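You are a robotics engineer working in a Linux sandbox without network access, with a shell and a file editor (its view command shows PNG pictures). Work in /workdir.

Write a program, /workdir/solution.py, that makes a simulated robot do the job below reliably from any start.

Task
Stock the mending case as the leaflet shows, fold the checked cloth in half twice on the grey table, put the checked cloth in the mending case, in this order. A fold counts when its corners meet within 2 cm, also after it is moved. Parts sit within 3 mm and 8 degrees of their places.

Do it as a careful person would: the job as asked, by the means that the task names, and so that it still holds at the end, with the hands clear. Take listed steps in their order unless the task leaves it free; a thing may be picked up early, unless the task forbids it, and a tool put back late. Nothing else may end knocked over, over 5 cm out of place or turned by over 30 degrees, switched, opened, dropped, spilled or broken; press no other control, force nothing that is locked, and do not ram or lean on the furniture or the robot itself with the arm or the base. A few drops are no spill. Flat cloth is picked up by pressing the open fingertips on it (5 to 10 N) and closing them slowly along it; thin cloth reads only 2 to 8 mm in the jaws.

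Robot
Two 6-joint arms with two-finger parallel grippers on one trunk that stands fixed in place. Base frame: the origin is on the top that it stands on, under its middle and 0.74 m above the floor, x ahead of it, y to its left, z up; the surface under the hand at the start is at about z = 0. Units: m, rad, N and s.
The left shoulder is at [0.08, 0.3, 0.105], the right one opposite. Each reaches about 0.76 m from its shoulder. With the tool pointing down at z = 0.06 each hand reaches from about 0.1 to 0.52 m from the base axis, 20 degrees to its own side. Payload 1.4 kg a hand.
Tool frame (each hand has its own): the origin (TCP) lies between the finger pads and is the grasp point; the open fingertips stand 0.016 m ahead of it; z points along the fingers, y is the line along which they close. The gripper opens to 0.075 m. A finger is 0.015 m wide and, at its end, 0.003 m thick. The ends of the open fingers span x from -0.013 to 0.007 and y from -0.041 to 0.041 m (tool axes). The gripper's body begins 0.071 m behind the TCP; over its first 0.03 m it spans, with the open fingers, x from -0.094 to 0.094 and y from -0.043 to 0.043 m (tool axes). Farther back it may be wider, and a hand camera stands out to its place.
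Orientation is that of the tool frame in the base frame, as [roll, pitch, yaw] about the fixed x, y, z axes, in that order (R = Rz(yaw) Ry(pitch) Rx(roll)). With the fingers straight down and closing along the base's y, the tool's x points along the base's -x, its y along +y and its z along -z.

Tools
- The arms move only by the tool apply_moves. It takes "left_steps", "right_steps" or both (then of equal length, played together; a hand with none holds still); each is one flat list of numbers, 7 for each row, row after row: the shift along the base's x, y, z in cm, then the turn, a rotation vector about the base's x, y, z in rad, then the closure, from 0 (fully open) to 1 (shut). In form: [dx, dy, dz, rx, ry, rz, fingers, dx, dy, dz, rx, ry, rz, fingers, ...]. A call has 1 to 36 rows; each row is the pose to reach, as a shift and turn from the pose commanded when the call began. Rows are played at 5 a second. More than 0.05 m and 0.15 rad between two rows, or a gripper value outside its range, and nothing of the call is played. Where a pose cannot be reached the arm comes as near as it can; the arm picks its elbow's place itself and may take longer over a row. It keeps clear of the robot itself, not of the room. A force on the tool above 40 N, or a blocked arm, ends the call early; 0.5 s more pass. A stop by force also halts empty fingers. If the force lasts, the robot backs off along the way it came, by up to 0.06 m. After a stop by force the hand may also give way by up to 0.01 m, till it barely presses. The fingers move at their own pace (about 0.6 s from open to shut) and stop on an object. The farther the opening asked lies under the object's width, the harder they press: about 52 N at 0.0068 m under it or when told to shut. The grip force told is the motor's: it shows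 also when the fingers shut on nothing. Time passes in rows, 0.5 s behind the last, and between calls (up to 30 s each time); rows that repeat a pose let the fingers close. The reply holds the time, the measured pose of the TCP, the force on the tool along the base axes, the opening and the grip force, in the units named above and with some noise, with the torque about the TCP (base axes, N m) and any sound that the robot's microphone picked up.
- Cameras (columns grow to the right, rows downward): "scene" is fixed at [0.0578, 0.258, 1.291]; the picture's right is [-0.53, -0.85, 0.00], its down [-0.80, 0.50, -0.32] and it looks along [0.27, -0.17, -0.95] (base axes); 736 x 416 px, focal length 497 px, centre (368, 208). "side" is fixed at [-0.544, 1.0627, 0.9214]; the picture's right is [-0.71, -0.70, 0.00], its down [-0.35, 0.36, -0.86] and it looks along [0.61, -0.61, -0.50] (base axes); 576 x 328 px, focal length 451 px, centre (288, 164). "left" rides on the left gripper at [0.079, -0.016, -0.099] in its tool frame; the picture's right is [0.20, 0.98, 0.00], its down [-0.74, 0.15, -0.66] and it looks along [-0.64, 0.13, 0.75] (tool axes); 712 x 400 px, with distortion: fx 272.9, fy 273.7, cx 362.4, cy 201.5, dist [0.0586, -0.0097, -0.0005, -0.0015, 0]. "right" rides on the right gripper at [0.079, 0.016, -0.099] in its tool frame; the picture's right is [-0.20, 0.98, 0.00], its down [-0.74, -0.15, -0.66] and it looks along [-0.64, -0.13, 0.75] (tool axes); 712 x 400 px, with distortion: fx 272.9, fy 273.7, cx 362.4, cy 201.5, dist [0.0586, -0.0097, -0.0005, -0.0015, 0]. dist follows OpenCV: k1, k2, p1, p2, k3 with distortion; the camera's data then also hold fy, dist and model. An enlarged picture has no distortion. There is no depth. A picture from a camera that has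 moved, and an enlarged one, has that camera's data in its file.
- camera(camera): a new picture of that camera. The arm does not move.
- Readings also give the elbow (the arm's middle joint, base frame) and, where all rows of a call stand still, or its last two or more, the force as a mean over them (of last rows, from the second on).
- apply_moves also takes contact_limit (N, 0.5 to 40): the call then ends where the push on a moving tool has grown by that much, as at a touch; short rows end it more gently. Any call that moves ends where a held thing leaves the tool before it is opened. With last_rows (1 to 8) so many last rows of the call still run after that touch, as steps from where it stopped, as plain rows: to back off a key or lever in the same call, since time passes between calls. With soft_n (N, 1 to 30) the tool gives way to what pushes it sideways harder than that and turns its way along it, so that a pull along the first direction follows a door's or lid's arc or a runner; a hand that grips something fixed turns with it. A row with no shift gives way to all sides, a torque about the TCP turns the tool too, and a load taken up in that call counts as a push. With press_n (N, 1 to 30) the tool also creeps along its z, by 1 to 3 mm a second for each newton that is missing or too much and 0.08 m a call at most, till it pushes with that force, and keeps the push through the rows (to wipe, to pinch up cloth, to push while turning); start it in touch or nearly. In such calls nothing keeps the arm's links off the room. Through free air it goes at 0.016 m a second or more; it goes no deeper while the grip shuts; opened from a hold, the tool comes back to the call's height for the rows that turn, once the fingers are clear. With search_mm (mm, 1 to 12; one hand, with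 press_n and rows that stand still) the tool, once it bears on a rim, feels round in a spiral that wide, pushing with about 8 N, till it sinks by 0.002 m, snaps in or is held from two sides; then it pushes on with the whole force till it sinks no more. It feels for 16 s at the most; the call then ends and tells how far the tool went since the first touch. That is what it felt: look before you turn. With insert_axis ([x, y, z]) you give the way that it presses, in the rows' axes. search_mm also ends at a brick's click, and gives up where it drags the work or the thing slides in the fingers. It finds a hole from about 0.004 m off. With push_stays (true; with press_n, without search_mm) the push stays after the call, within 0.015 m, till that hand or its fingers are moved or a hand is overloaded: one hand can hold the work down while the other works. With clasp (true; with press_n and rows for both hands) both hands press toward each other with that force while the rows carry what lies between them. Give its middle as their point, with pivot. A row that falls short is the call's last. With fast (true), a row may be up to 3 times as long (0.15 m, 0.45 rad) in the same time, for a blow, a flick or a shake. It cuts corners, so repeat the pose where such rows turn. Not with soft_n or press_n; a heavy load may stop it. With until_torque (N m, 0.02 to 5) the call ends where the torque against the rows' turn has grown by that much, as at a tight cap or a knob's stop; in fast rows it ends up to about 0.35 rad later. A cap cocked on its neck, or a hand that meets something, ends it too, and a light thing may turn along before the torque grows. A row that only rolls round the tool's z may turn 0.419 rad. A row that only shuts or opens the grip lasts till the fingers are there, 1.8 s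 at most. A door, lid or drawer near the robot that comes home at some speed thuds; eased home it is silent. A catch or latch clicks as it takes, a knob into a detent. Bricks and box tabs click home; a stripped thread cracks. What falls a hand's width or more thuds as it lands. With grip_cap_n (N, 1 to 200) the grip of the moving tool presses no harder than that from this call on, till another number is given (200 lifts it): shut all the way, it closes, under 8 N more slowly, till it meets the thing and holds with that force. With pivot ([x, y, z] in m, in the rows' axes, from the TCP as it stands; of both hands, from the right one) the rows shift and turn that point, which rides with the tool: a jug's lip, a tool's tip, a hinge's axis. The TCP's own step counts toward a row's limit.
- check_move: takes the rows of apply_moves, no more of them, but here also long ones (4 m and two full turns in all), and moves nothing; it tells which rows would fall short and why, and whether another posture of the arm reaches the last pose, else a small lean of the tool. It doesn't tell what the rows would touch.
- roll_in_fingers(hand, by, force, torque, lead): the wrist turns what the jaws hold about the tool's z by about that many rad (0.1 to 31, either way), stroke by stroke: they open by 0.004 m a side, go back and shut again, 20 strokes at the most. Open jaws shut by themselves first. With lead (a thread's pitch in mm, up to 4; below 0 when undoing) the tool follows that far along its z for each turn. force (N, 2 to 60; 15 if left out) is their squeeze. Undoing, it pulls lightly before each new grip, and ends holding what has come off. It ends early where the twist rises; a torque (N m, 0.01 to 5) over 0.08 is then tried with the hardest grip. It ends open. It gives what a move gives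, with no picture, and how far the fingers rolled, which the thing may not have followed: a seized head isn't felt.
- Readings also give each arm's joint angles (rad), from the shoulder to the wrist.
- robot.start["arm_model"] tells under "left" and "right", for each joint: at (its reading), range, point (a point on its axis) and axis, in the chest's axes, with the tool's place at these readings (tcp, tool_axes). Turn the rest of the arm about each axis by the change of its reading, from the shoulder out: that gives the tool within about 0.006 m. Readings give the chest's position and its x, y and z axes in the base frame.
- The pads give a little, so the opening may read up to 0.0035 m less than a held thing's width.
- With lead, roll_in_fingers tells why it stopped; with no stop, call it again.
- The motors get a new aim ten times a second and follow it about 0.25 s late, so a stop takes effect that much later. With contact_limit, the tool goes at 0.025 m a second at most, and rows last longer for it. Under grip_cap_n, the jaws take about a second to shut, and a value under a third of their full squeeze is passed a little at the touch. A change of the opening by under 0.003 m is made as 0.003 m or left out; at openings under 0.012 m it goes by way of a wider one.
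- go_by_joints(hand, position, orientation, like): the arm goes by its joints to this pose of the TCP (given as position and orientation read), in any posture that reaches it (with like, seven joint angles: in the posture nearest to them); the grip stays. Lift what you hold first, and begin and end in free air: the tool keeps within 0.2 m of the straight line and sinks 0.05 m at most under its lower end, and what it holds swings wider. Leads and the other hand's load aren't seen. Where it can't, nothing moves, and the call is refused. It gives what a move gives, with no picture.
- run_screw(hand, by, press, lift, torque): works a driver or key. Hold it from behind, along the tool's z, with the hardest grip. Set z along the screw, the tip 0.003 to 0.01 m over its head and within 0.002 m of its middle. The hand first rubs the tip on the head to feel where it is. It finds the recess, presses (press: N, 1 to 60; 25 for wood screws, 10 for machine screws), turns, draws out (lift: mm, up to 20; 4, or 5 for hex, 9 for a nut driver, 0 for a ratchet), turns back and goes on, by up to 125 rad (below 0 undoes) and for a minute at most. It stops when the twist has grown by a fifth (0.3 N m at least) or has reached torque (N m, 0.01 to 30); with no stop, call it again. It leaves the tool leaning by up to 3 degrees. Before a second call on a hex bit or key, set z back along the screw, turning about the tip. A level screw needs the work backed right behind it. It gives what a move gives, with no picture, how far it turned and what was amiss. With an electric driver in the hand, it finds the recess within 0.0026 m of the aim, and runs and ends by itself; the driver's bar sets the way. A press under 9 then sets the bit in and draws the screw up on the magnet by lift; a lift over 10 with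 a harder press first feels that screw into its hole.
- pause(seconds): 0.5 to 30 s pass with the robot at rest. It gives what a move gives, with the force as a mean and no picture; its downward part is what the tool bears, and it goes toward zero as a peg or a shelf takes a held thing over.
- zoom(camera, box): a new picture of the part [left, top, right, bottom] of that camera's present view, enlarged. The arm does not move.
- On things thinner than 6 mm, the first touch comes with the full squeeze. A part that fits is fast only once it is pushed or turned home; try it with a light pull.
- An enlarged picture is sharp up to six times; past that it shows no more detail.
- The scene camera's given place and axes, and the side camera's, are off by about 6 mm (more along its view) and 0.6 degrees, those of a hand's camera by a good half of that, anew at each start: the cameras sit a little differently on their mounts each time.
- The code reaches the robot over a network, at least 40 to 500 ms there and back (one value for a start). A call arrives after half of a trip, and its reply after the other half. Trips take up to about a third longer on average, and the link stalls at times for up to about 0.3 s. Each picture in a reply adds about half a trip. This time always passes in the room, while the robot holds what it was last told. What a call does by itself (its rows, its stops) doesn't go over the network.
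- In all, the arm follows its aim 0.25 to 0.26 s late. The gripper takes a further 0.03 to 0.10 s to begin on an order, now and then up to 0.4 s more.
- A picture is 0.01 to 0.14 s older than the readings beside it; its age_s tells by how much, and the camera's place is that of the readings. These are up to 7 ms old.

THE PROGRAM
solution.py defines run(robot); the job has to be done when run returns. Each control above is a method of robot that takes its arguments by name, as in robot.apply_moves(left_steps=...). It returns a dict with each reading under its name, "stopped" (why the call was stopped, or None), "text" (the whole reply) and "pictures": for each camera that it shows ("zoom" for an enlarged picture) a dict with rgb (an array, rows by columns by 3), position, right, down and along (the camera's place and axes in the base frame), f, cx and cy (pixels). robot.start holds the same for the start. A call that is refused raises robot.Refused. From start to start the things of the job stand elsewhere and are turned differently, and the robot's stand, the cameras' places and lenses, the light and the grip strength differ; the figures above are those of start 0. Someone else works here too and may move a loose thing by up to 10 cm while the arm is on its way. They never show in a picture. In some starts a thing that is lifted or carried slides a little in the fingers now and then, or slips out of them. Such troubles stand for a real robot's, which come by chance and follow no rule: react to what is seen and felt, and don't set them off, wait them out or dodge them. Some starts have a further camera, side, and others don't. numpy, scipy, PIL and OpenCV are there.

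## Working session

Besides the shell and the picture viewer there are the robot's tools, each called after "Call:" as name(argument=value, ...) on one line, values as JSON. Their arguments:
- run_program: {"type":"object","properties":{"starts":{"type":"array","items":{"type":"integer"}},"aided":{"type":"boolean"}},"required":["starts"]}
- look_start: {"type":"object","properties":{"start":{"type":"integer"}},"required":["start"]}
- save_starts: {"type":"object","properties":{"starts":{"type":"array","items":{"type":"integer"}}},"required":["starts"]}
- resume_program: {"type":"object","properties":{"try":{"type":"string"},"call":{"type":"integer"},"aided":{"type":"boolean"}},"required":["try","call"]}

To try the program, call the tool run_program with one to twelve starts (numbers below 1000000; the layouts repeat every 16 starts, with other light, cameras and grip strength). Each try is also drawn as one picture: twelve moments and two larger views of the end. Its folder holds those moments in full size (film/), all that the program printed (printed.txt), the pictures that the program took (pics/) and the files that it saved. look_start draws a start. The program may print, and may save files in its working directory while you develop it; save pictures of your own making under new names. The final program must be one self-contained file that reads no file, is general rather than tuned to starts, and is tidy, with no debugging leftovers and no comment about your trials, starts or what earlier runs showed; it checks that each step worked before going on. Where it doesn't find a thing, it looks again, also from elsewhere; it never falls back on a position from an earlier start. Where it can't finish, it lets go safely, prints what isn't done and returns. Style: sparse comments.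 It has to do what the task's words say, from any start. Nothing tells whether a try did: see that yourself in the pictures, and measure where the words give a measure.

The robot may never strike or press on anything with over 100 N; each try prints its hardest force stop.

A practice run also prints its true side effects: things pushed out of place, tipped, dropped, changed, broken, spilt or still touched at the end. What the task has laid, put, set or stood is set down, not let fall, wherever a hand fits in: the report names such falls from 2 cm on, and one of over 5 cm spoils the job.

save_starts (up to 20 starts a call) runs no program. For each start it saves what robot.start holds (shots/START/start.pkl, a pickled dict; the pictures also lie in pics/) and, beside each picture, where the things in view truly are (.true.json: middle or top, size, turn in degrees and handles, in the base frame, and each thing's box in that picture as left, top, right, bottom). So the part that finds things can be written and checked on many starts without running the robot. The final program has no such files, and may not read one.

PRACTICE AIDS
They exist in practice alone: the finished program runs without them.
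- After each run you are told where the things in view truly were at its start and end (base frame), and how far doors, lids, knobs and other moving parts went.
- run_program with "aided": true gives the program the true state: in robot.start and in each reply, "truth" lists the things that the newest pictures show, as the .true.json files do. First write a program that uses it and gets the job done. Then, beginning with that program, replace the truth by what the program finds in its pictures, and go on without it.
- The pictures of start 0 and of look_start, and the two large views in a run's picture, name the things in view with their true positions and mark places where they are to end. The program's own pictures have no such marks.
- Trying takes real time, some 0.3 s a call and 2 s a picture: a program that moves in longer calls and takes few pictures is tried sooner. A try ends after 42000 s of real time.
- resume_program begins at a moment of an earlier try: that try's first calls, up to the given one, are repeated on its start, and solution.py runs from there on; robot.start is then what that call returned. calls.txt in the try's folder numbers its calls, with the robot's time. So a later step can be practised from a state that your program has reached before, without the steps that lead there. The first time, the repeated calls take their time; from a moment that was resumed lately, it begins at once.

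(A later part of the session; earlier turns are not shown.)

```bash
cd /workdir && cat > e.py <<'EOF'
from ed import *
sub('7_cloth.py','''def cloth_evidence(views, points):
    """Above zero where the views show blue at the points, below zero where they show none."""''','''def cloth_evidence(views, points, doubt=.2):
    """Above zero where the views show blue at the points, below zero where they show none."""''')
sub('7_cloth.py','(lookup(view.blueness, pixels) - .2)','(lookup(view.blueness, pixels) - doubt)')
sub('7_cloth.py','cloth_evidence(views, guess + grid(steps, steps) @ axes).reshape','cloth_evidence(views, guess + grid(steps, steps) @ axes, .08).reshape')
sub('7_cloth.py',"""        self.settle(short, .007)
        dev_now(self.rig, 'down')  #D""","""        self.settle(short, .007)
        dev_now(self.rig, 'down'); dev_look(self.arms)  #D""")
sub('7_cloth.py',"""        dev_now(self.rig, 'wide')  #D
        self.go((short - .012, .035, 0, .036), step=.008)
        dev_now(self.rig, 'open')  #D""","""        dev_now(self.rig, 'wide'); dev_look(self.arms)  #D
        self.go((short - .012, .035, 0, .036), step=.008)
        dev_now(self.rig, 'open'); dev_look(self.arms)  #D""")
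open('src/dev_hooks.py','a').write('''def dev_look(arms):
    if T.get('look'): [arm.look() for arm in arms]
''')
EOF
python3 e.py; grep -n "dev_look" src/7_cloth.py | wc -l; cat > x/c15.py <<'EOF'

def run(robot):
  try:
    f,rig=resume(robot); T.update(now=1,look=1)
    fold=FirstFold(rig,f.sheet); fold.within_reach(.75); f.sheet=fold.make(f.beside)
  except Exception as e: dev('CRASH',repr(e),[(x.name,x.lineno) for x in traceback.extract_tb(e.__traceback__)])
EOF
python3 rb.py "072_start*" ready1 x/c15.py
```

```text
3
2131 lines
072_start0:ready1:28 072_start2:ready1:22 072_start29:ready1:22 072_start45:ready1:26 072_start61:ready1:25 072_start9:ready1:22
```

Call:
resume_program(try="072_start2", call=22, aided=true)

```text
start 2: the program ran to its end; ended at 117 s after 59 calls; force stops 0; side effects: pressing cloth is still touched; picture: runs/078_start2/film.png
truly, at the start (base frame, m): cotton spool middle [0.306, -0.59, 0.017], turned 42.0 degrees; cotton spool middle [0.118, -0.582, 0.017], turned -128.0 degrees; cotton spool middle [0.396, -0.587, 0.017], turned -150.0 degrees; cotton spool middle [-0.015, -0.398, 0.017], turned 23.0 degrees; cotton spool middle [0.114, -0.524, 0.017], turned 66.0 degrees; pin pot middle [0.403, -0.642, 0.013], turned 72.0 degrees; thimble middle [0.24, -0.616, 0.011], turned 137.0 degrees; needle tube middle [0.537, -0.478, 0.031], turned -17.0 degrees; tape measure middle [0.127, -0.659, 0.008], turned 171.0 degrees; checked cloth middle [0.277, -0.04, 0.001], its own corners [[0.059, 0.07, 0.002], [0.166, -0.246, 0.001], [0.483, -0.146, 0.001], [0.377, 0.17, 0.001]], 100% lying open; grey table top [0.298, -0.17, 0.0], turned -90.0 degrees; mending case top [0.391, -0.392, 0.005], turned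 -90.0 degrees; mending case middle [0.348, -0.392, 0.017], turned -90.0 degrees; mending kit leaflet middle [0.613, -0.023, 0.143], turned -88.0 degrees
truly, at the end (base frame, m): cotton spool middle [0.306, -0.59, 0.017], turned 42.0 degrees; cotton spool middle [0.118, -0.582, 0.017], turned -128.0 degrees; cotton spool middle [0.396, -0.587, 0.017], turned -150.0 degrees; cotton spool middle [-0.015, -0.398, 0.017], turned 23.0 degrees; cotton spool middle [0.114, -0.524, 0.017], turned 66.0 degrees; pin pot middle [0.403, -0.642, 0.013], turned 72.0 degrees; thimble middle [0.24, -0.616, 0.011], turned 137.0 degrees; needle tube middle [0.537, -0.478, 0.031], turned -17.0 degrees; tape measure middle [0.127, -0.659, 0.008], turned 171.0 degrees; checked cloth middle [0.373, 0.014, 0.006], its own corners [[0.437, 0.2, 0.001], [0.452, -0.133, 0.002], [0.419, -0.162, 0.045], [0.472, 0.156, 0.001]], 54% lying open; grey table top [0.298, -0.17, 0.0], turned -90.0 degrees; mending case top [0.391, -0.392, 0.005], turned -90.0 degrees; mending kit leaflet middle [0.613, -0.023, 0.143], turned -88.0 degrees; mending case middle [0.348, -0.392, 0.017], turned -90.0 degrees
```

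```bash
cd /workdir && ./lc 1; python3 wv.py "078*" 2 600 "who in ('dev_look','leave')" 1
```

```text
== 078_start2
corner r pinch 2:-5,0,1
now shut 134,193,2 160,-140,1 460,-124,1 436,203,1 | 436,193,-2 461,-106,2
GAP 2.2 2.8
now down 438,246,1 442,-87,1 415,-85,8 418,241,11 | 417,231,8 417,-67,10
now wide 437,246,1 441,-88,1 425,-86,5 430,240,7 | 414,231,7 411,-69,5
now open 437,246,1 441,-87,2 427,-84,20 431,240,6 | 409,232,27 411,-69,26
now flat 436,247,1 448,-85,1 423,-79,4 438,242,2 | 425,232,3 425,-67,14
pictures 19 views 18
8
```

View /workdir/v/a.png

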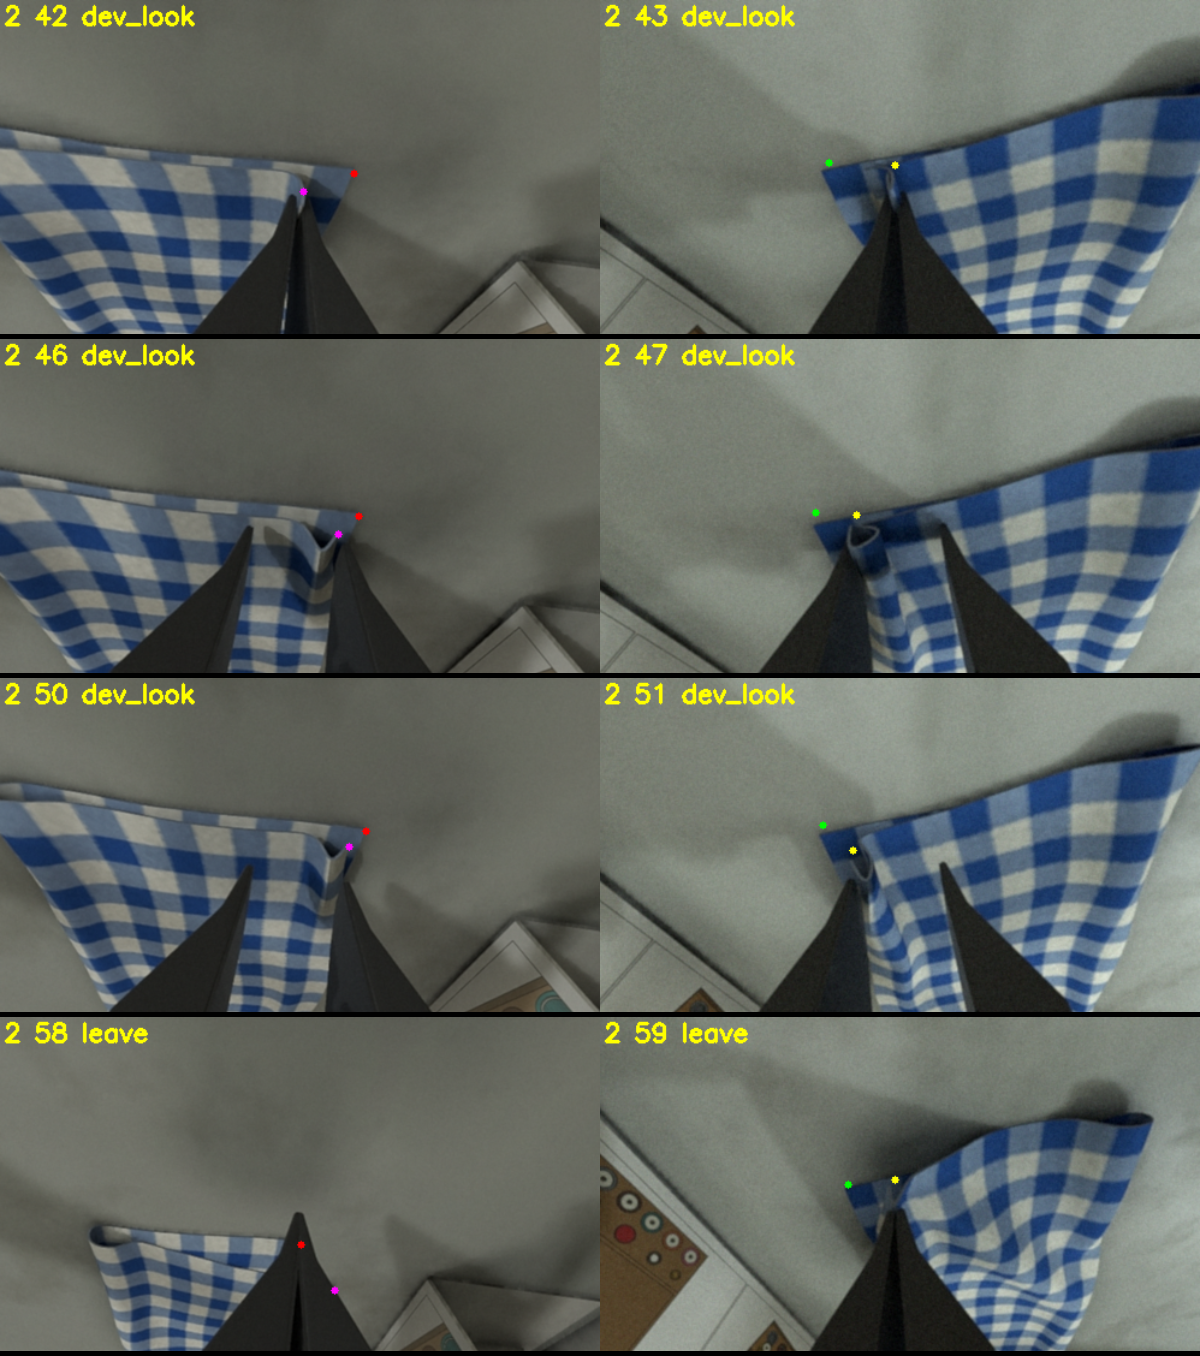

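```bash
cd /workdir && cat > e.py <<'EOF'
from ed import *
sub('7_cloth.py','self.go((short + .022, .06), *[(short + .01, .032)] * 2)','self.go((short + .028, .06), *[(short + .011, .032)] * 2)')
sub('7_cloth.py','self.go((short + .007, .03), (short + .001, .012))','self.go((short + .009, .03), (short + .002, .012))')
sub('7_cloth.py','''        gaps = np.array([.008, .016, .026, .036, .036])
        self.rig.play({arm: ([self.tool(arm, short - gap / 3, .008, 0, gap) for gap in gaps], gaps) for arm in self.arms})''','''        gaps = np.array([.008, .02, .035, .05, .05])
        self.rig.play({arm: ([self.tool(arm, short - .85 * gap, .008, 0, gap) for gap in gaps], gaps) for arm in self.arms})''')
sub('7_cloth.py','self.go((short - .012, .035, 0, .036), step=.008)','self.go((short - .044, .04, 0, .05), step=.008)')
sub('7_cloth.py','self.go(*[(short - .007, .035)] * 2, opening=0)','self.go(*[(short - .007, .04)] * 2, opening=0)')
sub('7_cloth.py','skew=.011','skew=.008')
EOF
python3 e.py; sed -n '/def tool(self, arm, onward/,/def go/p' src/7_cloth.py; ./lg 078_start2 "now (down|wide)"
```

```text
    def tool(self, arm, onward, height, tilt=0., opening=0.):
        """The pose with the rear fingertip at this place from the hand's corner; a tilt points the fingers back."""
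        turn = rot(tilt * np.cross(Z, self.onward))
        matrix = turn @ hand_down(heading(self.inward(arm)), self.splays[arm])
        point = self.corners[arm] + self.insets[arm] * self.inward(arm) + onward * self.onward
        return at_tip(point + (height + .006 * abs(matrix[2, 0])) * Z + opening / 2 * turn @ self.onward, matrix)

    def go(self, *stops, arms=None, step=.012, opening=None):
41 100s now down 438,246,1 442,-87,1 415,-85,8 418,241,11 | 417,231,8 417,-67,10
45 102s now wide 437,246,1 441,-88,1 425,-86,5 430,240,7 | 414,231,7 411,-69,5
```

```bash
cd /workdir && python3 rb.py "072_start*" ready1 x/c14.py
```

```text
2133 lines
072_start0:ready1:28 072_start2:ready1:22 072_start29:ready1:22 072_start45:ready1:26 072_start61:ready1:25 072_start9:ready1:22
```

Call:
resume_program(try="072_start2", call=22, aided=true)

```text
start 2: the program ran to its end; ended at 304 s after 172 calls; force stops 0; side effects: none; picture: runs/079_start2/film.png
truly, at the start (base frame, m): cotton spool middle [0.306, -0.59, 0.017], turned 42.0 degrees; cotton spool middle [0.118, -0.582, 0.017], turned -128.0 degrees; cotton spool middle [0.396, -0.587, 0.017], turned -150.0 degrees; cotton spool middle [-0.015, -0.398, 0.017], turned 23.0 degrees; cotton spool middle [0.114, -0.524, 0.017], turned 66.0 degrees; pin pot middle [0.403, -0.642, 0.013], turned 72.0 degrees; thimble middle [0.24, -0.616, 0.011], turned 137.0 degrees; needle tube middle [0.537, -0.478, 0.031], turned -17.0 degrees; tape measure middle [0.127, -0.659, 0.008], turned 171.0 degrees; checked cloth middle [0.277, -0.04, 0.001], its own corners [[0.059, 0.07, 0.002], [0.166, -0.246, 0.001], [0.483, -0.146, 0.001], [0.377, 0.17, 0.001]], 100% lying open; grey table top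 [0.298, -0.17, 0.0], turned -90.0 degrees; mending case top [0.391, -0.392, 0.005], turned -90.0 degrees; mending case middle [0.348, -0.392, 0.017], turned -90.0 degrees; mending kit leaflet middle [0.613, -0.023, 0.143], turned -88.0 degrees
truly, at the end (base frame, m): cotton spool middle [0.306, -0.59, 0.017], turned 42.0 degrees; cotton spool middle [0.118, -0.582, 0.017], turned -128.0 degrees; cotton spool middle [0.396, -0.587, 0.017], turned -150.0 degrees; cotton spool middle [-0.015, -0.398, 0.017], turned 23.0 degrees; cotton spool middle [0.114, -0.524, 0.017], turned 66.0 degrees; pin pot middle [0.403, -0.642, 0.013], turned 72.0 degrees; thimble middle [0.24, -0.616, 0.011], turned 137.0 degrees; needle tube middle [0.537, -0.478, 0.031], turned -17.0 degrees; tape measure middle [0.127, -0.659, 0.008], turned 171.0 degrees; checked cloth middle [0.391, -0.36, 0.009], its own corners [[0.294, -0.297, 0.016], [0.328, -0.282, 0.006], [0.313, -0.282, 0.006], [0.31, -0.282, 0.023]], 27% lying open; grey table top [0.298, -0.17, 0.0], turned -90.0 degrees; mending case top [0.391, -0.392, 0.005], turned -90.0 degrees; mending case middle [0.348, -0.392, 0.017], turned -90.0 degrees
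```

Call:
resume_program(try="072_start45", call=26, aided=true)

```text
start 45: the program ran to its end; ended at 347 s after 185 calls; force stops 0; side effects: none; picture: runs/080_start45/film.png
truly, at the start (base frame, m): cotton spool middle [0.056, -0.473, 0.017], turned -27.0 degrees; cotton spool middle [0.288, -0.62, 0.017], turned 107.0 degrees; cotton spool middle [0.468, -0.498, 0.017], turned 150.0 degrees; cotton spool middle [0.14, -0.47, 0.017], turned 128.0 degrees; cotton spool middle [0.198, -0.545, 0.017], turned -156.0 degrees; pin pot middle [0.396, -0.567, 0.013], turned 113.0 degrees; thimble middle [0.585, -0.343, 0.011], turned 150.0 degrees; needle tube middle [0.487, -0.581, 0.031], turned -117.0 degrees; tape measure middle [0.256, -0.475, 0.008], turned 70.0 degrees; checked cloth middle [0.334, 0.066, 0.001], its own corners [[0.168, 0.244, 0.002], [0.159, -0.089, 0.001], [0.491, -0.105, 0.001], [0.5, 0.229, 0.001]], 100% lying open; grey table top [0.298, -0.07, 0.0], turned -90.0 degrees; mending case top [0.391, -0.292, 0.005], turned -90.0 degrees; mending kit leaflet middle [0.613, 0.055, 0.143], turned -87.0 degrees
truly, at the end (base frame, m): cotton spool middle [0.056, -0.473, 0.017], turned -27.0 degrees; cotton spool middle [0.288, -0.62, 0.017], turned 107.0 degrees; cotton spool middle [0.468, -0.498, 0.017], turned 150.0 degrees; cotton spool middle [0.14, -0.47, 0.017], turned 128.0 degrees; cotton spool middle [0.198, -0.545, 0.017], turned -156.0 degrees; pin pot middle [0.396, -0.567, 0.013], turned 113.0 degrees; thimble middle [0.585, -0.343, 0.011], turned 150.0 degrees; needle tube middle [0.487, -0.581, 0.031], turned -117.0 degrees; tape measure middle [0.256, -0.475, 0.008], turned 70.0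 degrees; checked cloth middle [0.4, -0.265, 0.01], its own corners [[0.307, -0.2, 0.015], [0.342, -0.182, 0.006], [0.329, -0.182, 0.006], [0.336, -0.182, 0.023]], 27% lying open; grey table top [0.298, -0.07, 0.0], turned -90.0 degrees; mending case top [0.391, -0.292, 0.005], turned -90.0 degrees
```

Call:
resume_program(try="072_start9", call=22, aided=true)

```text
start 9: the program ran to its end; ended at 355 s after 170 calls; force stops 0; side effects: none; picture: runs/081_start9/film.png
truly, at the start (base frame, m): cotton spool middle [0.367, -0.557, 0.017], turned -92.0 degrees; cotton spool middle [0.422, -0.606, 0.017], turned 103.0 degrees; cotton spool middle [0.454, -0.67, 0.017], turned 170.0 degrees; cotton spool middle [0.14, -0.508, 0.017], turned 2.0 degrees; cotton spool middle [0.188, -0.489, 0.017], turned 12.0 degrees; pin pot middle [0.661, -0.443, 0.013], turned 84.0 degrees; thimble middle [0.395, -0.515, 0.011], turned 91.0 degrees; needle tube middle [0.45, -0.559, 0.031], turned -173.0 degrees; tape measure middle [0.298, -0.525, 0.008], turned -175.0 degrees; checked cloth middle [0.336, 0.042, 0.001], its own corners [[0.105, 0.118, 0.002], [0.256, -0.179, 0.001], [0.555, -0.034, 0.001], [0.404, 0.264, 0.001]], 100% lying open; grey table top [0.348, -0.12, 0.0], turned -90.0 degrees; mending case top [0.441, -0.342, 0.005], turned -90.0 degrees; mending kit leaflet middle [0.66, 0.069, 0.143], turned -92.0 degrees; mending case middle [0.398, -0.342, 0.017], turned -90.0 degrees
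truly, at the end (base frame, m): cotton spool middle [0.367, -0.557, 0.017], turned -92.0 degrees; cotton spool middle [0.422, -0.606, 0.017], turned 103.0 degrees; cotton spool middle [0.454, -0.67, 0.017], turned 170.0 degrees; cotton spool middle [0.14, -0.508, 0.017], turned 2.0 degrees; cotton spool middle [0.188, -0.489, 0.017], turned 12.0 degrees; pin pot middle [0.661, -0.443, 0.013], turned 84.0 degrees; thimble middle [0.395, -0.515, 0.011], turned 91.0 degrees; needle tube middle [0.45, -0.559, 0.031], turned -173.0 degrees; tape measure middle [0.298, -0.525, 0.008], turned -175.0 degrees; checked cloth middle [0.448, -0.308, 0.011], its own corners [[0.363, -0.238, 0.019], [0.385, -0.232, 0.006], [0.372, -0.232, 0.006], [0.373, -0.232, 0.024]], 26% lying open; grey table top [0.348, -0.12, 0.0], turned -90.0 degrees; mending case top [0.441, -0.342, 0.005], turned -90.0 degrees; mending case middle [0.398, -0.342, 0.017], turned -90.0 degrees
```

```bash
cd /workdir && ./lc 3
```

```text
== 079_start2
corner r pinch 2:-5,0,1
now shut 135,193,2 162,-140,1 460,-123,1 434,204,1 | 434,193,-2 461,-105,2
GAP 2.2 2.8
now down 433,250,1 437,-84,1 422,-83,9 410,245,12 | 409,233,9 424,-65,11
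now wide 433,250,1 438,-84,1 443,-81,2 423,244,6 | 427,233,11 440,-62,13
now open 433,250,1 438,-84,1 443,-81,2 423,244,6 | 426,233,33 440,-63,38
now flat 433,250,1 437,-84,1 451,-81,1 427,245,3 | 417,235,2 431,-67,5
sheet 0.92 03:-2,-6 z1,3 12:12,3 z1,1 | max 12
corner r pinch 0:-3,-6,1 3:-9,-4,3
now shut 450,-65,1 147,-78,1 149,-88,1 456,-64,4 | 435,64,0 449,-38,5
GAP 2.8 3.9
corner r make 1:-4,7,1 2:0,-3,1
held r0:30,1,8 r3:27,-5,5 gaps 2.8 3.9
now down 288,-59,11 265,-52,2 267,-63,2 292,-58,17 | 279,65,15 286,-28,16
now wide 273,-59,21 252,-49,0 253,-63,1 266,-63,25 | 265,61,12 277,-26,14
now open 256,-60,19 245,-51,1 247,-65,1 244,-65,18 | 258,67,33 265,-34,33
now open 262,-65,13 263,-51,1 265,-65,1 255,-68,12 | 270,66,32 284,-30,34
now open 278,-67,13 278,-52,1 281,-66,1 271,-68,11 | 278,68,33 289,-41,33
sheet 0.91 @270,-86 3:-7,-1,-2 2:3,1,-12 1:0,15,-12 | max 20
shut | @313,-40 3:12,22,0 2:13,11,-11 1:27,12,-11 | max 31
GAP 3.6 [15.5 -1.2 2. ]
way | @313,-306 3:15,25,2 2:19,20,-9 1:34,21,-9 | max 40
way | @311,-286 3:16,14,8 2:19,14,-10 1:34,14,-10 | max 38
GAP 3.1
sheet 0.93 @311,-286 3:16,15,7 2:19,15,-10 1:34,15,-10 | max 38
== 080_start45
corner r pinch 2:-1,2,1
now shut 158,247,2 157,-86,1 458,-91,1 454,236,2 | 454,224,-1 457,-76,-1
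GAP 2.7 2.7
now down 435,283,1 440,-51,1 421,-50,13 412,278,10 | 413,267,8 419,-33,13
now wide 435,283,1 441,-50,2 447,-47,2 426,278,5 | 430,267,11 434,-32,14
now open 435,283,1 441,-50,2 447,-47,2 426,278,5 | 432,266,37 436,-32,45
now flat 435,283,1 441,-50,1 452,-47,1 432,279,3 | 421,268,3 427,-34,6
sheet 0.91 03:-2,-5 z1,3 12:11,3 z1,1 | max 11
corner r pinch 0:2,-2,1 3:-2,0,3
now shut 446,-32,1 143,-26,1 144,-35,1 451,-30,7 | 440,98,1 442,-7,2
GAP 3.2 4.5
corner r make 1:1,11,1 2:4,1,1
held r0:26,-4,7 r3:21,-10,4 gaps 3.2 4.2
now down 287,-20,12 265,-13,1 268,-27,2 290,-17,20 | 277,104,18 281,7,14
now wide 274,-22,23 255,-11,1 257,-24,1 260,-22,27 | 263,101,14 270,9,12
now open 261,-24,20 248,-14,1 251,-28,1 244,-27,18 | 255,105,33 262,3,33
now open 268,-27,16 263,-18,1 267,-30,1 249,-25,10 | 268,106,34 277,5,31
now open 280,-32,12 278,-20,1 283,-32,1 264,-28,10 | 274,107,35 285,-8,31
sheet 0.86 @283,-21 3:-16,3,-2 2:3,0,-11 1:-2,12,-11 | max 21
shut | @319,30 3:27,35,-3 2:16,18,-11 1:30,19,-11 | max 44
GAP 2.9 [19.3 0.9 0.4]
way | @326,-206 3:32,33,3 2:23,22,-9 1:37,21,-9 | max 46
way | @328,-192 3:30,25,8 2:22,19,-8 1:36,18,-8 | max 41
GAP 2.9
sheet 0.90 @328,-186 3:29,18,8 2:22,18,-9 1:35,18,-9 | max 40
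== 081_start9
corner r pinch 2:-2,2,1
now shut 137,215,2 170,-116,1 469,-92,1 435,234,1 | 435,223,-3 468,-77,-0
GAP 2.7 2.7
now down 435,266,1 448,-63,1 416,-66,10 411,261,11 | 409,250,8 417,-51,9
now wide 434,266,1 448,-64,2 448,-62,6 427,260,5 | 427,248,10 434,-48,12
now open 434,266,1 448,-64,2 448,-62,6 427,260,5 | 429,249,36 434,-49,42
now flat 434,266,1 447,-65,1 450,-62,4 434,261,3 | 419,251,4 426,-52,5
sheet 0.91 03:0,-5 z1,3 12:2,2 z1,6 | max 5
corner r pinch 0:0,-2,1 3:-5,-1,3
now shut 452,-37,3 152,-58,1 154,-65,2 460,-37,3 | 436,88,-1 449,-20,3
GAP 3.2 4.3
corner r make 1:-4,16,1 2:-1,8,1
held r0:18,-2,11 r3:20,-7,6 gaps 3.2 3.1
now down 290,-34,14 262,-30,1 265,-43,2 294,-37,19 | 278,83,16 287,-16,15
now wide 268,-42,22 254,-26,0 256,-41,1 268,-42,29 | 266,81,12 277,-14,12
now open 258,-44,16 248,-29,1 250,-43,1 256,-44,23 | 260,87,33 266,-19,32
now open 267,-42,15 263,-30,1 266,-43,1 257,-44,13 | 273,85,35 281,-17,32
now open 271,-46,13 272,-30,1 276,-44,1 266,-45,11 | 279,86,32 289,-30,29
sheet 0.91 @278,-47 3:-5,1,-2 2:5,2,-12 1:1,16,-12 | max 20
shut | @365,13 3:4,11,0 2:4,4,-12 1:19,6,-12 | max 23
GAP 3.1 [14.6 2.8 0.4]
way | @371,-256 3:9,14,0 2:7,13,-13 1:21,14,-12 | max 27
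way | @374,-233 3:10,3,5 2:9,3,-13 1:21,3,-12 | max 24
GAP 2.7
sheet 0.89 @373,-234 3:10,6,5 2:9,6,-13 1:22,6,-13 | max 26
```

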